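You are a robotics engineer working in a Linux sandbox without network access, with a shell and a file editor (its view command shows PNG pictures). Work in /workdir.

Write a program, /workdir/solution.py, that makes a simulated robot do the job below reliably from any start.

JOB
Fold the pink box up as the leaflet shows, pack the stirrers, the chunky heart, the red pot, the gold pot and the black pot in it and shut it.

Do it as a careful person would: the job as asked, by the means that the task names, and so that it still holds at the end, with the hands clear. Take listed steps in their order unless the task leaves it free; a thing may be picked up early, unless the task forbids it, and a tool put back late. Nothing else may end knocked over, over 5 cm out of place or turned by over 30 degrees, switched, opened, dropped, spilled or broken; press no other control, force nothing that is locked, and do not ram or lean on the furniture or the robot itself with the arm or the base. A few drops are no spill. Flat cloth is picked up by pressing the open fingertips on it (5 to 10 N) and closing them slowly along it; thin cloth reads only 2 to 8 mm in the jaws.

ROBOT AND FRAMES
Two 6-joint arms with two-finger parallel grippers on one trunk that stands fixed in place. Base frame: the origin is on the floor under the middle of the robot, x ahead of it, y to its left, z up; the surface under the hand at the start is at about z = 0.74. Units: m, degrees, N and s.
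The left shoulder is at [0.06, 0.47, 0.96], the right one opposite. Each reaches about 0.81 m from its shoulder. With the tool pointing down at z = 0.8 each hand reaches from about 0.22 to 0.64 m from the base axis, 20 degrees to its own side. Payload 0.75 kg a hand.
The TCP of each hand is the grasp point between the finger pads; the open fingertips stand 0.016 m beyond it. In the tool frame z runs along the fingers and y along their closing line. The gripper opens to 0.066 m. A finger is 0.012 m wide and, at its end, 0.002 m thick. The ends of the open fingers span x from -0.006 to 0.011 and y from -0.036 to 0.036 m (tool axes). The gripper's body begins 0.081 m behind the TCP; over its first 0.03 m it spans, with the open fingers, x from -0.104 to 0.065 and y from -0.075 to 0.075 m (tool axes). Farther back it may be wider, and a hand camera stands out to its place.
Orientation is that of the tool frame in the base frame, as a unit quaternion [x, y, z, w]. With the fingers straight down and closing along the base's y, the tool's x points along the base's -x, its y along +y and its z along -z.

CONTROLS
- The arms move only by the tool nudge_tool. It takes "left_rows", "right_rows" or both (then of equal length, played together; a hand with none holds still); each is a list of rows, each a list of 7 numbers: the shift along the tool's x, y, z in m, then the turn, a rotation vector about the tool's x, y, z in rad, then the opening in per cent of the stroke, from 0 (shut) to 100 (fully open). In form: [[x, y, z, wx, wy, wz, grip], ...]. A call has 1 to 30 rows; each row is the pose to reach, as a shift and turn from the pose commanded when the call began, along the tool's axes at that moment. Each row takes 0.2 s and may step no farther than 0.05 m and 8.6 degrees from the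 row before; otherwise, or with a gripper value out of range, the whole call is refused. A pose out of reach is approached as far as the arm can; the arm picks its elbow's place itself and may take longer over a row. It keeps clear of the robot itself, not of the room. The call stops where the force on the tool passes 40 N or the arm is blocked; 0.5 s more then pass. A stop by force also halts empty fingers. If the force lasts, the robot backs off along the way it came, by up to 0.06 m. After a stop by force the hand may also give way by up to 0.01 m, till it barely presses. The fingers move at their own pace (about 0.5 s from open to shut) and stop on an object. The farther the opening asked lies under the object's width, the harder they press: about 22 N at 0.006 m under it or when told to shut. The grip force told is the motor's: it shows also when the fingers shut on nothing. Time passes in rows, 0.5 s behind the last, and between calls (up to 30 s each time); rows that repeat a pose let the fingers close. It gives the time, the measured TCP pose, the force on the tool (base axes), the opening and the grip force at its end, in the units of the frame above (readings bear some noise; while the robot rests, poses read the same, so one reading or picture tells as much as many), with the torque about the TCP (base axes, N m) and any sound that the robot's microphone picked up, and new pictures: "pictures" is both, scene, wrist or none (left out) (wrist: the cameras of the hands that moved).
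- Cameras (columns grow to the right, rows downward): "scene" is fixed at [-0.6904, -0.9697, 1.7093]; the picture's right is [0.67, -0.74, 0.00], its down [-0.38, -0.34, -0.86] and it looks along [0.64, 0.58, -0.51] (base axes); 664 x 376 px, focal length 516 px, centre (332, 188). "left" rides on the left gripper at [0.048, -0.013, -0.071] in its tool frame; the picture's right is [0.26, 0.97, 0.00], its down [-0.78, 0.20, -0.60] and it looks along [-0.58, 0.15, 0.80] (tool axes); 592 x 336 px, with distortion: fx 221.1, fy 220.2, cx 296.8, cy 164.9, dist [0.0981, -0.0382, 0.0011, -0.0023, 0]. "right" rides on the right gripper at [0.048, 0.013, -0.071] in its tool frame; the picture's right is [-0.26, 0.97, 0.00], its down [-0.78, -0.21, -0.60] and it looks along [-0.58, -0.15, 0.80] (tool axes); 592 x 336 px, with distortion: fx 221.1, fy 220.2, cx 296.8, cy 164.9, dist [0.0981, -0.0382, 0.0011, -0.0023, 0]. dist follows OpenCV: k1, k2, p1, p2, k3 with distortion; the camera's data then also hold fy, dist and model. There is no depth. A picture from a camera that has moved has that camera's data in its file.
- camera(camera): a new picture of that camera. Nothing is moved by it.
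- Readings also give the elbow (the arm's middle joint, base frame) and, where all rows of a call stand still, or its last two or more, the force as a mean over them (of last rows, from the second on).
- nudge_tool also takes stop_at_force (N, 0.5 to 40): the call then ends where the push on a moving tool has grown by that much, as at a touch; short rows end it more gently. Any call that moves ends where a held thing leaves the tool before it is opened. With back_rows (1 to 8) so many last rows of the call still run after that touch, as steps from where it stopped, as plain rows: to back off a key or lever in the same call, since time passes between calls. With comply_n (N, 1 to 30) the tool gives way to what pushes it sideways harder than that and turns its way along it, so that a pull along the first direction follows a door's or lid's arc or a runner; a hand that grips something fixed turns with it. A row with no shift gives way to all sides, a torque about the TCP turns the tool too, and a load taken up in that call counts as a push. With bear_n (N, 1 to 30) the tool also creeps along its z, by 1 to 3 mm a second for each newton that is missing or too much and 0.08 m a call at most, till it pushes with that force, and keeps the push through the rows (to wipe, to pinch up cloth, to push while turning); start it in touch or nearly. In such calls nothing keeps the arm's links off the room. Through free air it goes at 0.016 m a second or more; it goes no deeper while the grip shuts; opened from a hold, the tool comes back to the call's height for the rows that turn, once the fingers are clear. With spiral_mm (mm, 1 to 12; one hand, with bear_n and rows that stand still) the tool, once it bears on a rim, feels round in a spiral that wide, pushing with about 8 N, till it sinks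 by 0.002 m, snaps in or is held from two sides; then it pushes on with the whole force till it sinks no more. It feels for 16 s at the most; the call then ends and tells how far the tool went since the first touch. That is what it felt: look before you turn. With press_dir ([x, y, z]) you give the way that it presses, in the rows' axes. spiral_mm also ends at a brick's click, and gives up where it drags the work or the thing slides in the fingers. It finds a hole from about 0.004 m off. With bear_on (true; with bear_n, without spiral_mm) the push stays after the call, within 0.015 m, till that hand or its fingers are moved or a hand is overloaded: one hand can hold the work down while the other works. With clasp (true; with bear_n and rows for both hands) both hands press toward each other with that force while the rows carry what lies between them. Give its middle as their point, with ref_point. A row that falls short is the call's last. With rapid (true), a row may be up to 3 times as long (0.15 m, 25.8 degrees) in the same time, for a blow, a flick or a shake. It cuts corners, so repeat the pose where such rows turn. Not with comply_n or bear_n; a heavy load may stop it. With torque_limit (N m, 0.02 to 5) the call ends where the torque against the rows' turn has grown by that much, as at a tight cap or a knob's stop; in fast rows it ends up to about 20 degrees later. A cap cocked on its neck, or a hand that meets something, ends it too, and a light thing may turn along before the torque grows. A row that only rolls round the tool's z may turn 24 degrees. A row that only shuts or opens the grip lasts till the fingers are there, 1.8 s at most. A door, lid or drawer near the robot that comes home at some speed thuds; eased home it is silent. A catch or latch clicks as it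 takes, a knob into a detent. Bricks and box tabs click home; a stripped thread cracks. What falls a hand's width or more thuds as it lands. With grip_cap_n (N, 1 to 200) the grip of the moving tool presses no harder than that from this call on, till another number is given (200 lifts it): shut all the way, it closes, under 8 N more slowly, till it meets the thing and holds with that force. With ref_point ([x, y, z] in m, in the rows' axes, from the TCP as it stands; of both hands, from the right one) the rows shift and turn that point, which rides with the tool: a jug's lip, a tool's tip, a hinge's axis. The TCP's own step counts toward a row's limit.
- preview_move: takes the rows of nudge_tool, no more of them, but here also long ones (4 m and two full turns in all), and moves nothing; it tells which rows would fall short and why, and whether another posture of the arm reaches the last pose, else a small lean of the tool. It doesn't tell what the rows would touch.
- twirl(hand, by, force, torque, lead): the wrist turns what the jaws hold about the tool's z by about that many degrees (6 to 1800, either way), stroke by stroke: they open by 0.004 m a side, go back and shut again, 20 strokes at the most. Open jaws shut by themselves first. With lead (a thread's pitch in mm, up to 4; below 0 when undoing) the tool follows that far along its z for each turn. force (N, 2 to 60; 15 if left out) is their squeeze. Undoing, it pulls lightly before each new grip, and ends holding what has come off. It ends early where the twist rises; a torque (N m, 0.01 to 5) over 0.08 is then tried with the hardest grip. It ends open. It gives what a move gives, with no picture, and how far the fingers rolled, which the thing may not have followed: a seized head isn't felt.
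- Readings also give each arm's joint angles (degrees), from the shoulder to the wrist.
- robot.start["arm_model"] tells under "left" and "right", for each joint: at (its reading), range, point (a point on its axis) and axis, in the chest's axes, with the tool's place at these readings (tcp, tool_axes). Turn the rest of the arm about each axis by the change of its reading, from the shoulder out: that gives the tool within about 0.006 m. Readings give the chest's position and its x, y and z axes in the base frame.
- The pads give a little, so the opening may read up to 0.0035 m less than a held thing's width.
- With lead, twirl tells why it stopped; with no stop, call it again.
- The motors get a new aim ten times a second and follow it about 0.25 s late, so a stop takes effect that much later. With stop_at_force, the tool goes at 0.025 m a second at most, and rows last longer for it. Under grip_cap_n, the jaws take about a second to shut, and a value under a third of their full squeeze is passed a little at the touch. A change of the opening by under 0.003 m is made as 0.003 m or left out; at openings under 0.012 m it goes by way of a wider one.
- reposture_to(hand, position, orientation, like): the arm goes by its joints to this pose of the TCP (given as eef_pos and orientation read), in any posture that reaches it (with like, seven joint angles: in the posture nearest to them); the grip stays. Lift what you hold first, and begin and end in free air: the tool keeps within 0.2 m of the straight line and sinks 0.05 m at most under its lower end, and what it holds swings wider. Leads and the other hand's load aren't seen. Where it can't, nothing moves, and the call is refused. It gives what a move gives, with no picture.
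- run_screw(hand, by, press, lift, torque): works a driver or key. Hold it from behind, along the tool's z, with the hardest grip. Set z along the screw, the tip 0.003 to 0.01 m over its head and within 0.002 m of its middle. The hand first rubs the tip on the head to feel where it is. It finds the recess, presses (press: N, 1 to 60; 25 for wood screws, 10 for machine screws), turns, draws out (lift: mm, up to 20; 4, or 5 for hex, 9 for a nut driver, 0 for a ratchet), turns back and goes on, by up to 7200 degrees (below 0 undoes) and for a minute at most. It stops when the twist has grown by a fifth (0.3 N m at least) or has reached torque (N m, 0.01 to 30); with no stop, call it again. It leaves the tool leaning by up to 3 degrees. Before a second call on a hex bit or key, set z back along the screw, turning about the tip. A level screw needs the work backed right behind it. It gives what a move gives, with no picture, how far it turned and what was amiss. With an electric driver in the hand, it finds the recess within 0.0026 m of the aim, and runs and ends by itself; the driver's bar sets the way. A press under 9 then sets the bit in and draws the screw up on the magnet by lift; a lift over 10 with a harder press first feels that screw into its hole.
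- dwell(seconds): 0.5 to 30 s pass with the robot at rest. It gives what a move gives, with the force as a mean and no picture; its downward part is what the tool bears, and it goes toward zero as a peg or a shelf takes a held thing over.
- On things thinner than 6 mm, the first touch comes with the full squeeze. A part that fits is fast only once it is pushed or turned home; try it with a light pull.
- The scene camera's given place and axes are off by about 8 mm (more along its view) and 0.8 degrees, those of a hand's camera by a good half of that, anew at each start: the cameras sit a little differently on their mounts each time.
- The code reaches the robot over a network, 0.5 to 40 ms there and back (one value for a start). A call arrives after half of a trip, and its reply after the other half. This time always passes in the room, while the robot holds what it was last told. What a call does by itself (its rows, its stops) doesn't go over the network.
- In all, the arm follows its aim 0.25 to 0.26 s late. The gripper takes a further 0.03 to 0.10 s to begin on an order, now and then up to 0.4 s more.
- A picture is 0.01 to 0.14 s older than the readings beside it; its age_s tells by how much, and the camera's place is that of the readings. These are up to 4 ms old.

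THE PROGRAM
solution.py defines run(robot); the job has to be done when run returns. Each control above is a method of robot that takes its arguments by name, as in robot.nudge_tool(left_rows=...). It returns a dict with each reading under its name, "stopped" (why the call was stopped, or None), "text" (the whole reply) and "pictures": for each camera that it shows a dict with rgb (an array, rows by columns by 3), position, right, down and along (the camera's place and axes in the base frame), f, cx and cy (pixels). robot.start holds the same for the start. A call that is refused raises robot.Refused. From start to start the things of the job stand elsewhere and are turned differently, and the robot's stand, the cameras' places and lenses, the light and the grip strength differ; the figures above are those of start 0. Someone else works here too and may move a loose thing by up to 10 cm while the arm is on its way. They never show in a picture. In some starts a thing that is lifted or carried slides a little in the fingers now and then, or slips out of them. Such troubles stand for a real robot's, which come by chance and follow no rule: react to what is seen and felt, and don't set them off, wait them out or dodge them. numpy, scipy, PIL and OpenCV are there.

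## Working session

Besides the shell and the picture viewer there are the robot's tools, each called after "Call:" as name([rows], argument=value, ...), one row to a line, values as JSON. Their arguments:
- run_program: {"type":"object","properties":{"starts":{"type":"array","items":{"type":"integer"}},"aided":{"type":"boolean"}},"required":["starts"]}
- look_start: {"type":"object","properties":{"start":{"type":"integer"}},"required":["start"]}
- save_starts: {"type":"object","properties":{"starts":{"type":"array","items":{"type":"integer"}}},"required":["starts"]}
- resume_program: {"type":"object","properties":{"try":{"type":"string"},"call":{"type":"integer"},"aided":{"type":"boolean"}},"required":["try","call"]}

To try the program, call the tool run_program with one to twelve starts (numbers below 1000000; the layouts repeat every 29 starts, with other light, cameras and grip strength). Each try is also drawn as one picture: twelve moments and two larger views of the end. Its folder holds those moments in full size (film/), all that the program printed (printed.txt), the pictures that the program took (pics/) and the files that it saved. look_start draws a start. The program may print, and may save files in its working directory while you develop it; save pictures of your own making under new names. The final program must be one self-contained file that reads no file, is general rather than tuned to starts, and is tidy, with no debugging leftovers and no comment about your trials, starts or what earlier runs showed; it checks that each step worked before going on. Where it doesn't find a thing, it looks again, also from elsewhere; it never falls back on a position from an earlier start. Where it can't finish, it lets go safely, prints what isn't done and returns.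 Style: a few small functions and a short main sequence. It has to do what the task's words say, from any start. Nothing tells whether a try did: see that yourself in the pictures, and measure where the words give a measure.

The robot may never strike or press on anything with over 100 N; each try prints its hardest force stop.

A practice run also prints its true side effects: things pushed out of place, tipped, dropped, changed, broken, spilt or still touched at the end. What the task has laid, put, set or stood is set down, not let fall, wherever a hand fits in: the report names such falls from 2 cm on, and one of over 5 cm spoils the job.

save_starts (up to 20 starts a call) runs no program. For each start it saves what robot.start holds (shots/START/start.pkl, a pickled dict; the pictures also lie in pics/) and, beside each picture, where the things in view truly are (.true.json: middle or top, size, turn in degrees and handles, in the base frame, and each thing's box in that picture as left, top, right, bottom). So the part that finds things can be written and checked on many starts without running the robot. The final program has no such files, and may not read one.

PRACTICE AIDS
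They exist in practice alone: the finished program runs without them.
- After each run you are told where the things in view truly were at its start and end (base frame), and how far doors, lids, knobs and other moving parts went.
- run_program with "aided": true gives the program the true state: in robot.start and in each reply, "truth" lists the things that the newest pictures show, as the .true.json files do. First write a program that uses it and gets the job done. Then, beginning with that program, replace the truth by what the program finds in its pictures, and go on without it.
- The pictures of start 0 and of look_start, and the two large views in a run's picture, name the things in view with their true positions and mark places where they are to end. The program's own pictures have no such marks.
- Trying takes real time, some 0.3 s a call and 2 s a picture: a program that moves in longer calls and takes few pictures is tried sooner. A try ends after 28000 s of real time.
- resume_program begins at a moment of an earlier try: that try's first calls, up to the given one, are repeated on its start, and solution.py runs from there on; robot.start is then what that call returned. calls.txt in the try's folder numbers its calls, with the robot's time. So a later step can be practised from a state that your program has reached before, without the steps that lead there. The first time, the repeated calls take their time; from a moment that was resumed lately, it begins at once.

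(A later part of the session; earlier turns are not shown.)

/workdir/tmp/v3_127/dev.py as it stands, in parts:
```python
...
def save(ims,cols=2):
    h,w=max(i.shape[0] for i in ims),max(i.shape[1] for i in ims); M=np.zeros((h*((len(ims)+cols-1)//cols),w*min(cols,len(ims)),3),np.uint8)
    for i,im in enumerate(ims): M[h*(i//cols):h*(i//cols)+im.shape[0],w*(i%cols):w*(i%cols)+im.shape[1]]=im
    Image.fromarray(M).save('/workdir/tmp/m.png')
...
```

```bash
cd /workdir && ls runs/128_start319001/pics/*.png | xargs -n1 basename | tr '\n' ' '; python3 - <<'EOF'
from PIL import Image, ImageDraw
import glob
P=sorted(glob.glob('/workdir/runs/128_start319001/pics/*_right.png'))
P=P[-16:]
M=Image.new('RGB',(395*4,224*4))
for i,p in enumerate(P):
    im=Image.open(p).resize((395,224)); ImageDraw.Draw(im).text((4,4),p.split('/')[-1],fill=(255,255,0)); M.paste(im,(395*(i%4),224*(i//4)))
M.save('/workdir/tmp/m.png')
EOF
```

```text
000_left.png 000_right.png 000_scene.png 006_right.png 008_right.png 011_right.png 013_right.png 016_right.png 021_left.png 024_left.png 026_left.png 029_left.png 031_left.png 035_right.png 038_right.png 040_right.png 060_right.png 063_right.png 065_right.png 068_right.png 070_right.png 073_right.png 075_right.png 078_right.png 080_right.png 082_right.png 085_right.png 087_right.png 095_right.png 098_right.png 100_right.png 102_right.png 105_right.png 107_right.png 
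```

View /workdir/tmp/m.png

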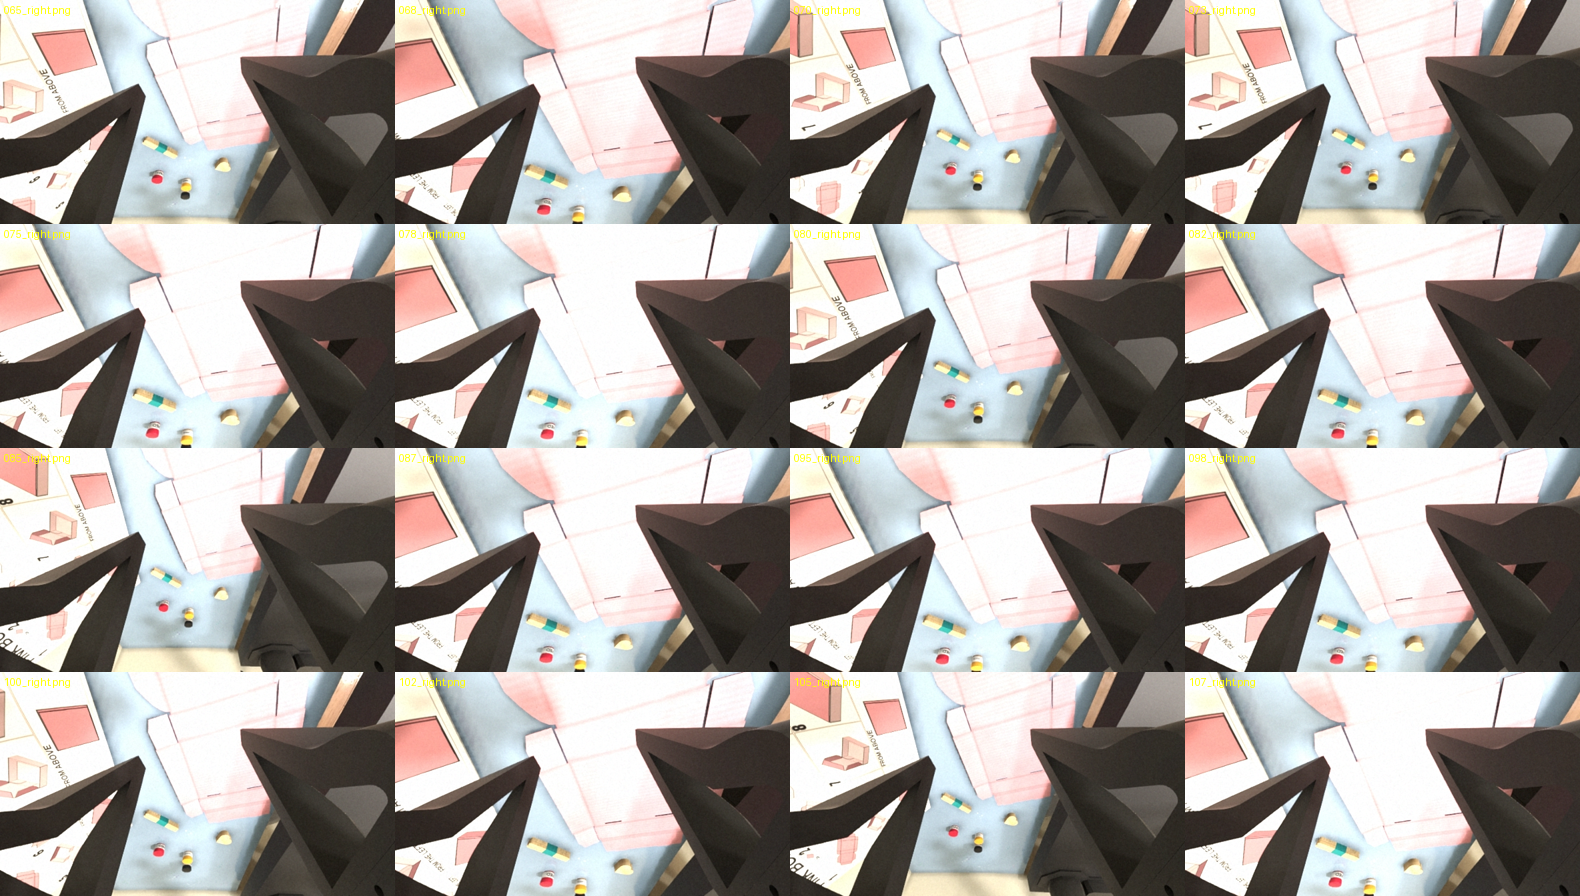

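```bash
cd /workdir && python3 - <<'EOF'
from PIL import Image, ImageDraw
import glob, numpy as np, json
P=sorted(glob.glob('/workdir/runs/128_start319001/pics/*.png'))[:18]
P=[p for p in P if '063' not in p and '031' not in p]
M=Image.new('RGB',(395*4,224*4))
for i,p in enumerate(P):
    im=Image.open(p).resize((395,224)); ImageDraw.Draw(im).text((4,4),p.split('/')[-1],fill=(255,0,0)); M.paste(im,(395*(i%4),224*(i//4)))
M.save('/workdir/tmp/m.png')
out=[]
for d in sorted(glob.glob('/workdir/runs/1[0-2][0-9]_start*'))+sorted(glob.glob('/workdir/runs/09[0-9]_start*')):
    r=[]
    for hand in ('right','left'):
        ps=sorted(glob.glob(d+f'/pics/*_{hand}.png'))[1:(14 if hand=='right' else 7)]
        if len(ps)<5: break
        r.append(max((np.asarray(Image.open(p))[::3,::3,1]>248).mean() for p in ps))
    if len(r)==2: out.append((round(max(r),3),np.round(r,2).tolist(),d.split('/')[-1]))
out.sort(reverse=True); print(len(out)); [print(o) for o in out[:14]]
EOF
```

```text
145
(np.float64(0.349), [0.35, 0.0], '128_start319001')
(np.float64(0.177), [0.18, 0.07], '105_start170')
(np.float64(0.131), [0.03, 0.13], '118_start188')
(np.float64(0.098), [0.1, 0.05], '097_start34')
(np.float64(0.098), [0.05, 0.1], '111_start61')
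(np.float64(0.096), [0.1, 0.09], '127_start225')
(np.float64(0.089), [0.0, 0.09], '106_start180')
(np.float64(0.078), [0.05, 0.08], '119_start201')
(np.float64(0.077), [0.01, 0.08], '128_start464006')
(np.float64(0.074), [0.0, 0.07], '128_start290000')
(np.float64(0.074), [0.0, 0.07], '100_start160')
(np.float64(0.073), [0.06, 0.07], '101_start170')
(np.float64(0.072), [0.07, 0.07], '102_start170')
(np.float64(0.071), [0.07, 0.05], '119_start205')
```

View /workdir/tmp/m.png

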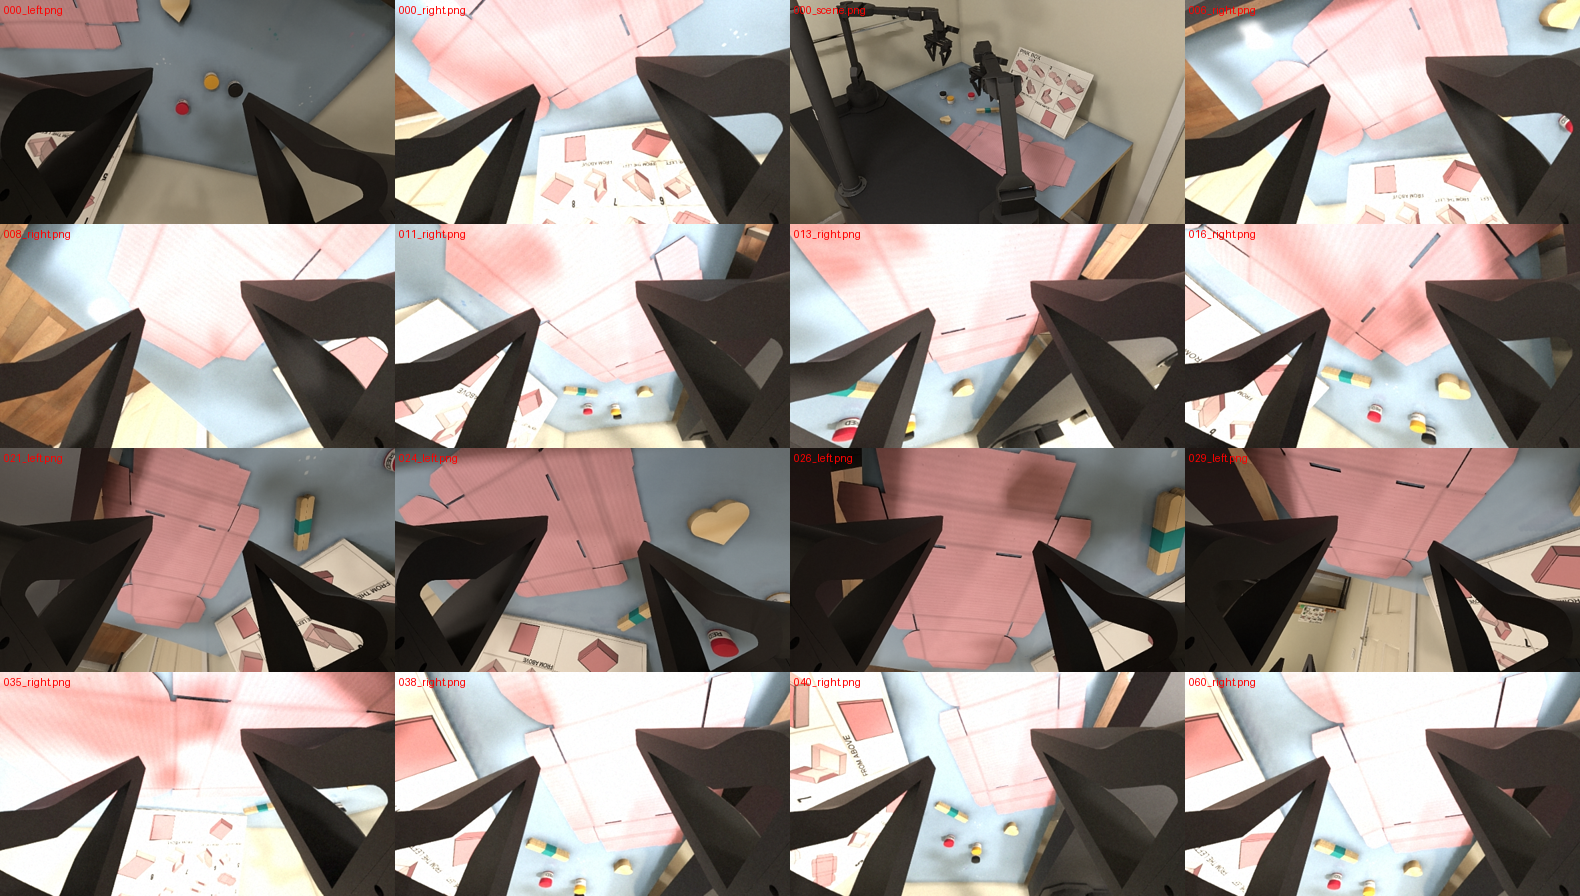

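```bash
cd /workdir && ls && cmp solution.py tmp/final_ok_127.py && echo same && wc -l solution.py v3/*.py && cat b3.sh
```

```text
__pycache__
b2.sh
b3.sh
base_torque.py
build.sh
clear.py
dev.py
fit0.py
fit1.py
fit2.py
fit3.py
fit4.py
fit5.py
fit6.py
fit7.py
hist.py
last.sh
mont.py
old
pics
roll.sh
runs
shots
solution.py
src
start0
sum.sh
tmp
v2
v3
same
  1732 solution.py
   422 v3/1_arms.py
   479 v3/2_see.py
   439 v3/3_fold.py
   255 v3/4_pack.py
   163 v3/5_shut.py
    70 v3/dev.py
   118 v3/devrun.py
    11 v3/e_drop.py
     9 v3/e_end.py
    10 v3/e_miss.py
    14 v3/e_peek.py
     2 v3/e_text.py
     5 v3/e_wing.py
    25 v3/xtuck.py
     4 v3/xweak.py
  3758 total
#!/bin/bash
# usage: b3.sh final | [EXP=file] b3.sh [until-step|-] [RUN(078s20) step]
cd /workdir
if [ "$1" = final ]; then cat v3/[1-5]_*.py | grep -v '# DEV$' > solution.py; python3 -m py_compile solution.py; cp solution.py tmp/final_$(date +%d%H%M).py; exit; fi
R=""; if [ -n "$2" ]; then R=/workdir/runs/${2/s/_start}; fi
{ cat v3/[1-5]_*.py v3/devrun.py; [ -n "$EXP" ] && cat v3/$EXP.py; echo "UNTIL='$1'"; if [ -n "$R" ]; then echo "RESUME='$R/state_$3.pkl'"; grep "SNAP $3" $R/log.txt >&2; else echo "RESUME=None"; fi; } > solution.py
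python3 -m py_compile solution.py
```

```bash
cd /workdir && cat v3/2_see.py
```

```text
# --------------------------------------------------------------------------------------------------- the box's shape

CARD = 0.0026
SIDE = {1: "right", -1: "left"}
END = {1: "back", -1: "front"}


def mirrored(half):
    return half + [(-x, y) for x, y in half[::-1]]


def design():
    """Each panel's parent and its outline in the flat blank (mm), whose first and last corner lie on the crease."""
    inner = [(93.6, -144.4), (91.6, -193.8), (70, -193.8), (66, -196.7), (38, -196.7), (34, -193.8)]
    wing = [(92.4, 141.7), (111.2, 153), (124.4, 170.3), (135.2, 191.5), (135.2, 278), (92.4, 294.8)]
    wall = [(96.5, -83.2), (147.7, -83.2), (147.7, 83.2), (96.5, 83.2)]
    ear = [(100, 83.2), (100, 142.7), (135.7, 142.7), (145.8, 122.8), (145.8, 83.2)]
    panels = {"base": (None, mirrored([(96.5, 86.5), (96.5, -86.5)])),
              "front wall": ("base", mirrored([(97.5, -86.5), (97.5, -137.5)])),
              "wall top": ("front wall", mirrored([(95.5, -137.5), (95.5, -144.4)])),
              "inner wall": ("wall top", mirrored(inner)),
              "back wall": ("base", mirrored([(96.3, 86.5), (96.3, 137.7)])),
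              "lid": ("back wall", mirrored([(92.4, 137.7), (92.4, 300.5)])),
              "lid flap": ("lid", mirrored([(87.7, 300.5), (75.6, 344.1)]))}
    for s, side in SIDE.items():
        panels[f"{side} lid wing"] = ("lid", [(s * x, y) for x, y in wing])
        panels[f"{side} side"] = ("base", [(s * x, y) for x, y in wall])
        for t, end in END.items():
            panels[f"{side} {end} ear"] = (f"{side} side", [(s * x, t * y) for x, y in ear])
    return panels


class Panel:
    """A panel of the blank, with its crease and with points along its edges."""

    def __init__(self, parent, outline):
        self.parent, self.outline = parent, np.c_[outline, np.zeros(len(outline))] / 1000
        a, b, middle = self.outline[0], self.outline[-1], self.outline.mean(0)
        self.pivot = (a + b) / 2 + Z * CARD / 2
        self.outward = unit(np.cross(Z, b - a))
        self.outward *= np.sign(self.outward @ (middle - a))
        self.width = ((self.outline - a) @ self.outward).max()
        self.points, self.along = along_lines(zip(self.outline, np.roll(self.outline, -1, 0)), 0.004)
        self.normals = np.cross(self.along, Z)
        self.normals *= np.sign(((self.points - middle) * self.normals).sum(1))[:, None]

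    def fold(self, degrees):
        R = rotmat(np.radians(degrees) * np.cross(self.outward, Z))
        return pose(R, self.pivot - R @ self.pivot)


def cell_of(pts):
    """The row and column of points of the flat blank in its map."""
    return np.clip(pts[:, 1] * 2000 + 420, 0, 1139).astype(int), np.clip(pts[:, 0] * 2000 + 320, 0, 639).astype(int)


def blank_map():
    """The number of the panel in each cell of the flat blank, or -1."""
    labels = np.full((1140, 640), -1, np.int16)
    for i, panel in enumerate(PANELS.values()):
        cv2.fillPoly(labels, [np.column_stack(cell_of(panel.outline)[::-1]).astype(np.int32)], i)
    return labels


PANELS = {name: Panel(*entry) for name, entry in design().items()}
BLANK = blank_map()
EDGE_OWNER = np.concatenate([[i] * len(panel.points) for i, panel in enumerate(PANELS.values())])
EDGE_POINTS = np.vstack([panel.points for panel in PANELS.values()])
EDGE_ALONG = np.vstack([panel.along for panel in PANELS.values()])
EDGE_NORMALS = np.vstack([panel.normals for panel in PANELS.values()])
EDGE_IS_CUT = BLANK[cell_of(EDGE_POINTS + 0.0015 * EDGE_NORMALS)] < 0
IN_DOUBLE_WALL = np.array([name.endswith("front ear") for name in PANELS])


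def tray(angles):
    """Where the base lies in the box's frame: on the table, or in the air if the box is "tipped" onto its lid."""
    return PANELS["base"].fold(angles["back wall"]) if angles.get("tipped") else np.eye(4)


def frames(angles):
    """Where each panel lies in the box's frame for the given angles of the creases."""
    found = {None: tray(angles)}
    for name, panel in PANELS.items():
        found[name] = found[panel.parent] @ panel.fold(angles[name]) if angles.get(name) else found[panel.parent]
    return np.array(list(found.values())[1:])


def turned(Ts, vectors):
    return np.einsum("nij,nj->ni", Ts[:, :3, :3], vectors)


def placed(Ts, pts):
    return turned(Ts, pts) + Ts[:, :3, 3]


def surface(angles, spacing):
    """Points spread over the panels, in the box's frame."""
    xs, ys = np.meshgrid(np.arange(-0.144, 0.15, spacing), np.arange(-0.19, 0.345, spacing))
    pts = np.c_[xs.ravel(), ys.ravel(), np.full(xs.size, CARD / 2)]
    owner = BLANK[cell_of(pts)]
    return placed(frames(angles)[owner[owner >= 0]], pts[owner >= 0])


def first_hit(Ts, eye, targets):
    """How far along the rays from the eye, as a share of the way to each target, the box is met."""
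    nearest = np.full(len(targets), np.inf)
    for i, T in enumerate(Ts):
        start, rays = (eye - T[:3, 3]) @ T[:3, :3], (targets - eye) @ T[:3, :3]
        share = (np.clip(start[2], 0, CARD) - start[2]) / (rays[:, 2] + 1e-12)
        hit = (share > 0) & (BLANK[cell_of(start + share[:, None] * rays)] == i)
        nearest[hit] = np.minimum(nearest[hit], share[hit])
    return nearest


def visible_edges(Ts, eye, pixel):
    """The edge points at which the eye sees pink beside a cut face or the background; `pixel` is a pixel's angle.

    Gives their panels, their places in the blank, and the ways along them and from the pink side across them."""
    owner, upper = np.tile(EDGE_OWNER, 2), np.repeat([1.0, -1.0], len(EDGE_OWNER))[:, None]
    in_blank = np.tile(EDGE_POINTS, (2, 1)) + (upper > 0) * CARD * Z
    pts, face = placed(Ts[owner], in_blank), Ts[owner, :3, 2] * upper
    along, normal = (turned(Ts[owner], np.tile(vectors, (2, 1))) for vectors in (EDGE_ALONG, EDGE_NORMALS))
    sight = pts - eye
    reach, across = np.linalg.norm(sight, axis=1), np.cross(sight, along)
    across /= np.linalg.norm(across, axis=1, keepdims=True) + 1e-12
    broad = CARD * np.abs((across * face).sum(1)) > pixel * reach
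    on_cut = np.tile(EDGE_IS_CUT, 2) & ((sight * normal).sum(1) < 0) & broad
    across *= np.sign((across * np.where(on_cut[:, None], -face, normal)).sum(1))[:, None]
    pink, close, beyond = (first_hit(Ts, eye, pts + across * (k * pixel * reach)[:, None]) for k in (-3, 0.6, 4))
    outline = ((sight * face).sum(1) < 0) & np.isinf(close) & np.isinf(beyond)
    seen = np.isfinite(pink) & (outline | on_cut & (close > 1 - 0.004 / reach))
    return owner[seen], in_blank[seen], along[seen], across[seen]


# --------------------------------------------------------------------------------------- finding the box in pictures

FINGER = np.array([(-1, 0, 16), (9, 0, 16), (9, 2, 16), (-1, 2, 16), (18, 20, -24),
                   (-25, 0, -50), (26, 0, -50), (28, 36, -50), (-25, 36, -50)]) / 1000
CAMERA_SPREAD = np.array([0.008, 0.008, 0.008, 0.002, 0.002, 0.002])
PINK = np.array([1.36, 1.0, 1.0])


def project(pic, pts):
    """The pixels of points given in the camera's frame."""
    z = np.maximum(pts[..., 2], 1e-4)
    x, y = pts[..., 0] / z, pts[..., 1] / z
    if "dist" in pic:
        k1, k2, p1, p2, k3 = pic["dist"]
        r2 = np.minimum(x * x + y * y, 2.6)
        k = 1 + r2 * (k1 + r2 * (k2 + r2 * k3))
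        x, y = x * k + 2 * p1 * x * y + p2 * (r2 + 2 * x * x), y * k + p1 * (r2 + 2 * y * y) + 2 * p2 * x * y
    return np.stack([pic["f"] * x + pic["cx"], pic.get("fy", pic["f"]) * y + pic["cy"]], -1)


def sample(image, xy):
    rows = np.clip(xy, -9, 9999).astype(np.float32).reshape(-1, xy.shape[-2], 2)
    return cv2.remap(image, rows, None, cv2.INTER_LINEAR, borderMode=cv2.BORDER_REPLICATE).reshape(xy.shape[:-1])


class View:
    """A picture with its pinkness, its brightness and the part of it that no finger hides.

    Where the red is overexposed and the other colours suit the card, the card's red is put in its place."""

    def __init__(self, pic, arm=None):
        self.pic, self.arm, self.told = pic, arm, camera_pose(pic)
        self.rgb = (pic["rgb"] * (arm.balance if arm else 1)).astype(np.float32)
        r, g, b = np.moveaxis(self.rgb, 2, 0)
        raw = pic["rgb"].astype(np.float32)
        self.burnt, self.white = np.clip((raw[..., 0] - 240) / 12, 0, 1), np.clip((raw[..., 1] - 244) / 8, 0, 1)
        r = r + self.burnt * (1 - self.white) * np.maximum(float(PINK[0]) * g - 4 * np.maximum(g - b, 0) - r, 0)
        self.pink, self.value = np.minimum(r - g, 1.5 * (r + b - 2 * g)), np.maximum(r, np.maximum(g, b))
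        free = np.ones(r.shape, np.uint8)
        if arm is not None:
            self.q = arm.q
            for side in (1, -1):
                corners = (FINGER + Y * arm.gap / 2) * [1, side, 1]
                edges = np.vstack([np.linspace(a, b, 6) for a in corners for b in corners])
                hull = cv2.convexHull(self.pixels(arm.mount @ twist(arm.error[9:]), edges).astype(np.int32))
                cv2.fillConvexPoly(free, hull, 0)
        self.free = cv2.erode(free, np.ones((7, 7), np.uint8), borderValue=0).astype(np.float32)

    def camera(self, error=None):
        """The camera's true pose, by the arm's calibration or by another one."""
        if self.arm is None:
            return self.told
        error = self.arm.error if error is None else error
        return self.arm.correction(self.q, error) @ self.told @ twist(error[9:])

    def pixels(self, T, pts):
        return project(self.pic, apply(inv(T), pts))

    def shows(self, T, pts):
        local = apply(inv(T), pts)
        ahead = (local[..., 2] > 0.03) & (np.hypot(local[..., 0], local[..., 1]) < 1.5 * local[..., 2])
        return ahead & (sample(self.free, project(self.pic, local)) > 0.5)


def cross_lines(view, T, pts, along, across, reach):
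    """Lines of pixels across projected edges, their directions and the offsets of their samples."""
    uv = view.pixels(T, pts)
    tangent = view.pixels(T, pts + along * 1e-3) - uv
    normal = tangent[:, ::-1] * [-1, 1] / (np.linalg.norm(tangent, axis=1, keepdims=True) + 1e-9)
    normal *= np.sign(((view.pixels(T, pts + across * 1e-3) - uv) * normal).sum(1))[:, None]
    steps = np.arange(-reach - 4, reach + 4.01, 0.5)
    return uv[:, None] + steps[:, None] * normal[:, None], normal, steps


def peaks(strength, weight, xy):
    """The peak on each line that weighs most, to a fraction of a pixel, and whether there is one."""
    score = weight * ((strength >= np.roll(strength, 1, 1)) & (strength > np.roll(strength, -1, 1)))
    i, k = score.argmax(1).clip(1, strength.shape[1] - 2), np.arange(len(xy))
    a, b, c = strength[k, i - 1], strength[k, i], strength[k, i + 1]
    shift = np.clip(0.5 * (a - c) / np.minimum(a - 2 * b + c, -1e-6), -1, 1)
    return xy[k, i] + shift[:, None] * (xy[k, i + 1] - xy[k, i]), score[k, i] > 0


class Match:
    """The box's edges as they are found within `reach` pixels of where a camera at T in its frame expects them."""

    def __init__(self, view, T, angles, reach):
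        Ts = frames(angles)
        owner, in_blank, along, across = visible_edges(Ts, T[:3, 3], 1 / view.pic["f"])
        pts = placed(Ts[owner], in_blank)
        distinct = np.unique(np.c_[view.pixels(T, pts) // 3, in_blank[:, 2]], axis=0, return_index=True)[1]
        hidden = IN_DOUBLE_WALL[owner] & (angles.get("inner wall", 0) > 75)
        used = np.intersect1d(distinct, np.flatnonzero(view.shows(T, pts) & ~hidden))
        used = used if len(used) else [0]
        xy, self.normal, steps = cross_lines(view, T, pts[used], along[used], across[used], reach)
        pink, value = sample(view.pink, xy), sample(view.value, xy)
        fall, within = -ndimage.gaussian_filter1d(pink, 1.6, axis=1, order=1), np.roll(pink, 4, 1)
        allowed = (within > 0.15 * (np.roll(value, 4, 1) + 20)) & (fall > 0.045 * within)
        allowed &= (sample(view.free, xy) > 0.5) & (np.abs(steps) <= reach)
        weight = allowed * np.minimum(fall / np.maximum(within, 1), 0.12) / (1 + (steps / reach)**2)
        self.found, exists = peaks(fall, weight, xy)
        self.view, self.owner, self.pts = view, owner[used], in_blank[used]
        self.expected = np.sum((value.max(1) >= 70) | (pink.max(1) >= 12))
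        self.keep(exists)

    def keep(self, chosen):
        self.owner, self.pts = self.owner[chosen], self.pts[chosen]
        self.found, self.normal = self.found[chosen], self.normal[chosen]

    def misfit(self, T, angles):
        return ((self.view.pixels(T, placed(frames(angles)[self.owner], self.pts)) - self.found) * self.normal).sum(1)


class Fit:
    """The box's place and creases that suit a picture best, sought from a guess in which some creases are loose.

    `frame` is the place as the arm that looked has to take it, with the errors of its calibration, and `share` the
    part of the expected edges that was found."""

    def __init__(self, view, place, angles, loose=(), reaches=(14, 8, 4, 2.5), slack=1.0):
        names = [name for name in PANELS if name in loose or angles.get(name)]
        spread = np.r_[0.01, 0.01, 0.06, CAMERA_SPREAD * slack, [15 if name in loose else 2 for name in names]]
        camera, x = view.camera(), np.zeros(len(spread))

        def state(x):
            creases = {name: angles.get(name, 0) + change for name, change in zip(names, x[9:])}
            return inv(slid(place, x)) @ camera @ twist(x[3:9]), {**angles, **creases}

        def residuals(x):
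            T, creases = state(x)
            return np.r_[self.match.misfit(T, creases), np.repeat([min(creases[name] + 1, 0) for name in names], 8)]

        for reach in reaches:
            self.match = Match(view, *state(x), reach)
            x = solve(residuals, spread, reach / 5, x, 2)
        T, self.angles = state(x)
        self.match.keep(np.abs(self.match.misfit(T, self.angles)) < 1.0)
        self.place, self.frame = slid(place, x), camera @ inv(T)
        found, expected = len(self.match.owner), self.match.expected
        self.share, self.score = found / (expected + 20), 2 * found - expected - 2 * np.sum((x / spread)**2)


def search(view, near, angles, span):
    """How well, and where within `span` of a guess, the box covers the most pink and the least of other colours."""
    is_pink = view.pink > 0.12 * (view.value + 20)
    evidence = view.free * np.where(is_pink, 1, -1.0 * (view.value > 70))
    evidence = cv2.resize(evidence, None, fx=0.25, fy=0.25, interpolation=cv2.INTER_AREA)
    outlines = [apply(T, panel.outline) for T, panel in zip(frames(angles), PANELS.values())]
    corners, cuts = np.vstack(outlines), np.cumsum([len(outline) for outline in outlines[:-1]])

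    def covered(pixels):
        mask = np.zeros(evidence.shape, np.uint8)
        for outline in np.split(pixels.clip(-2000, 2000).astype(np.int32), cuts):
            cv2.fillPoly(mask, [outline], 1, shift=2)
        return np.vdot(evidence, mask)

    for step, turn, count in ((0.02, 0.1, int(span / 0.02)), (0.005, 0.025, 4)):
        shifts, options = step * np.mgrid[-count:count + 1, -count:count + 1, 0:1].reshape(3, -1).T, []
        for yaw in turn * np.arange(-8, 9):
            T = slid(near, [0, 0, yaw])
            scores = [covered(pixels) for pixels in view.pixels(view.camera(), apply(T, corners) + shifts[:, None])]
            options.append((max(scores), shifted(T, shifts[np.argmax(scores)])))
        score, near = best(options)
    return score / (np.sum(evidence > 0.5) + 1), near


def best(options):
    """The option with the highest score, which is its first entry."""
    return max(options, key=lambda option: option[0])


# --------------------------------------------------------------------------------- calibrating the arms on the blank

FINGER_LINES = np.array([[(-0.8, 32.9, 16), (8.9, 32.9, 15.9)], [(-14.6, 36.5, -24), (-0.8, 32.9, 16)],
                         [(8.9, 35.1, 16), (17.2, 51.5, -24)]]) / 1000
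FINGER_POINTS, FINGER_ALONG = along_lines([*FINGER_LINES, *(FINGER_LINES * [1, -1, 1])], 0.0018)
ARM_SPREAD = np.r_[np.radians([1, 1, 1, 3, 3, 3, 1, 0.7, 0.5, 0.4, 0.4, 0.4]), [0.004] * 3]
# the hand, a spot on the blank, the hand's yaw, pitch and roll, and the camera's distance
SIGHTS = [("right", (0, 0), 0, -8, 0, 0.32), ("right", (0, 0.2), -25, -12, 0, 0.25),
          ("right", (0.02, 0.14), 90, 10, 0, 0.25), ("right", (0.02, -0.02), 120, 15, 15, 0.22),
          ("right", (0, -0.08), 70, 0, -15, 0.2), ("left", (0, -0.1), -75, 0, 0, 0.3),
          ("left", (0, -0.1), -20, 0, -15, 0.25), ("left", (0, -0.13), -80, 0, 0, 0.18),
          ("left", (0, 0), -80, 30, 0, 0.27), ("left", (0.02, -0.12), -135, 5, 15, 0.24),
          ("right", (0.06, 0.1), 40, 25, 0, 0.2)]


class Fingers:
    """The edges of the dark, open fingers in a hand's picture, which tell how its camera sits."""

    def __init__(self, view):
        self.view, self.offset = view, np.zeros(6)
        outward = FINGER_POINTS - np.array([0.004, 0.039, -0.014]) * np.where(FINGER_POINTS[:, 1:2] > 0, 1, [1, -1, 1])
        for reach in (26, 16, 8, 4, 3):
            T = view.arm.mount @ twist(self.offset)
            xy, normal, steps = cross_lines(view, T, FINGER_POINTS, FINGER_ALONG, outward, reach)
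            value = sample(view.value, xy)
            rise = ndimage.gaussian_filter1d(value, 2, axis=1, order=1)
            found, exists = peaks(rise, rise * (rise > 4) * (np.roll(value, 7, 1) < 75) * (np.abs(steps) <= reach), xy)
            self.pts, self.found, self.normal = FINGER_POINTS[exists], found[exists], normal[exists]
            self.offset = solve(self.misfit, ARM_SPREAD[9:], reach / 10, self.offset)
        self.count = np.sum(np.abs(self.misfit(self.offset)) < 0.5)

    def misfit(self, offset):
        return ((self.view.pixels(self.view.arm.mount @ twist(offset), self.pts) - self.found) * self.normal).sum(1)


def adjust(rig, place, matches, fingers):
    """Fits both arms' errors and the blank's place to all matches; gives the place and the worst picture's misfit."""
    def misfits(x):
        errors = {rig.left: x[:15], rig.right: x[15:30]}
        return ([match.misfit(inv(slid(place, x[30:])) @ match.view.camera(errors[match.view.arm]), {}) for match in matches]
                + [2 * seen.misfit(errors[arm][9:]) for arm, seen in fingers.items()])

    x = np.r_[rig.left.error, rig.right.error, np.zeros(3)]
    for scale in (5, 0.7):
        x = solve(lambda x: np.concatenate(misfits(x)), np.r_[ARM_SPREAD, ARM_SPREAD, 0.1, 0.1, 0.3], scale, x)
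    for arm, error in zip(rig.arms, (x[:15], x[15:30])):
        arm.error, arm.aim = error, fk(arm.hand, true_joints(arm.aim_q, error))
    return slid(place, x[30:]), max(np.median(np.abs(misfit)) for misfit in misfits(x)[:len(matches)])


def viewpoint(arm, target, yaw, pitch, roll, distance):
    """The pose from which a hand's camera sees a point just before its fingertips."""
    R = down(yaw, pitch, roll)
    return arm.within_reach(pose(R, target - R @ (unit([-0.36, 0, 0.93]) * distance + arm.mount[:3, 3])))


def balance_colours(view):
    """Sets the camera's gains so that the card, if it fills much of the picture, has its usual pink."""
    card = (view.pink > 0.07 * (view.value + 20)) & (view.value > 90) & (view.burnt < 0.5)
    if card.mean() > 0.08:
        colour = np.median(view.pic["rgb"][card], axis=0)
        view.arm.balance = PINK * colour[1] / colour
    return View(view.pic, view.arm)


def sight_blank(rig, place, fingers):
    """Looks at the blank from many sides; gives its place if all pictures agree."""
    matches, worst = [], np.inf
    for hand, spot, *how in SIGHTS:
        arm, other = rig.arms if hand == "left" else rig.arms[::-1]
        T = viewpoint(arm, apply(place, [*spot, 0]), *how)
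        if not arm.reaches(T):
            continue
        rig.park(other)
        rig.swing(arm, T, gap=STROKE)
        view = balance_colours(rig.look(arm))
        fingers[arm] = max(fingers[arm], Fingers(view), key=lambda seen: seen.count)
        fit = Fit(view, place, {}, slack=3)
        if fit.share < 0.6:
            fit = Fit(view, search(view, place, {}, 0.1)[1], {}, reaches=(24, 14, 8, 4, 2.5), slack=5)
        if fit.share > 0.6:
            matches.append(fit.match)
            place, worst = adjust(rig, place, matches, fingers)
        log("sight", hand, fingers[arm].count, round(fit.share, 2), round(worst, 2))  # DEV
    enough = all(sum(match.view.arm is arm for match in matches) >= 3 for arm in rig.arms)
    return place if enough and worst < 2 else None


def calibrate(rig):
    """Finds the blank in the room in front of the robot and, with it, the errors of both arms; gives its place."""
    pictures = rig.robot.start["pictures"]
    fingers = {arm: Fingers(View(pictures[arm.hand], arm)) for arm in rig.arms}
    for arm in rig.arms:
        arm.error[9:] = fingers[arm].offset
    views = [View(pictures["scene"]), View(pictures["right"], rig.right)]
    for _ in range(3):
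        _, guess = best([search(view, flat(0.38, -0.08, np.pi), {}, 0.24) for view in views])
        place = sight_blank(rig, guess, fingers)
        if place is not None:
            return place
        for arm in rig.arms:
            arm.error[:9] = 0
            rig.park(arm)
        views = [View(rig.call("camera", camera="scene")["pictures"]["scene"]), rig.look(rig.right)]
    raise Trouble("the blank is not found")


# ------------------------------------------------------------------------------------------ keeping track of the box

def best_fit(view, states, guesses):
    """The best fit that begins at one of the states (place, angles), with one of the guesses for its creases."""
    fits = [Fit(view, place, {**angles, **guess}, guess) for place, angles in states for guess in guesses or [{}]]
    return max(fits, key=lambda fit: fit.score)


class Box:
    """What is known of the box: its place on the table and the angles of its creases."""

    def __init__(self, rig, place):
        self.rig, self.place, self.angles, self.view = rig, place, {}, None

    def tipped(self):
        return self.angles.get("tipped", False)

    def postures(self):
        """The angles as they are known and, while the box can rock between its base and its lid, after that."""
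        rocked = {**self.angles, "tipped": not self.tipped()}
        return [self.angles, rocked] if 20 < self.angles.get("back wall", 0) < 45 else [self.angles]

    def look(self, arm, hand, *guesses):
        """Finds the box from a pose of the hand in its frame, with guesses for the creases that may have moved.

        Gives the box's frame for this arm. Where the box is not where it was, it is sought, also from higher up."""
        for height in (0, 0, 0.1, 0, 0.18, 0):
            self.rig.swing(arm, arm.within_reach(raised(self.place @ hand, height)), gap=STROKE)
            view = self.rig.look(arm)
            fit = best_fit(view, [(self.place, self.angles)], guesses)
            if fit.share < 0.75:
                elsewhere = [(search(view, self.place, angles, 0.16)[1], angles) for angles in self.postures()]
                fit = max(fit, best_fit(view, elsewhere, guesses), key=lambda fit: fit.score)
            note(self, view, fit, guesses)  # DEV
            if fit.share > 0.55:
                moved = apart(fit.place, self.place)[0]
                self.place, self.angles, self.view = fit.place, fit.angles, view
                if moved < 0.025 and not height:
                    return fit.frame
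        raise Trouble("the box is not found")

    def in_glare(self, name, angle):
        """Whether the last picture is burnt to white where a panel lies at an angle."""
        panel = self.place @ frames({**self.angles, name: angle})[list(PANELS).index(name)]
        pts = apply(panel, PANELS[name].points - 0.004 * PANELS[name].normals)
        return sample(self.view.white, self.view.pixels(self.view.camera(), pts)).mean() > 0.05


def either(name, angles):
    return [{name: angle} for angle in angles]


def above(x, y, height, closing=X, lean=0):
    """A pose in the box's frame from which a hand looks at it."""
    return hand_at(np.eye(4), [x, y, height], slant(Y, lean), closing)


CREASE_VIEWS = {"right side": above(0.04, 0.15, 0.12), "left side": above(-0.04, 0.15, 0.12),
                "right lid wing": above(0.05, 0.29, 0.12), "left lid wing": above(-0.03, 0.29, 0.12),
                "lid flap": above(0.08, 0.28, 0.12), "wall top": above(0.09, -0.08, 0.14, -Y)}
TRAY_VIEW = above(0.05, 0.1, 0.15)
FRONT_VIEW = above(0.08, -0.14, 0.15, -Y, 25)
LID_VIEW = above(0.05, 0.27, 0.24, X, -5)
FLAP_VIEW = above(0.11, -0.15, 0.1, -Y, 45)
TUCK_VIEW = above(0.12, -0.09, 0.12, -Y, 8)
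```

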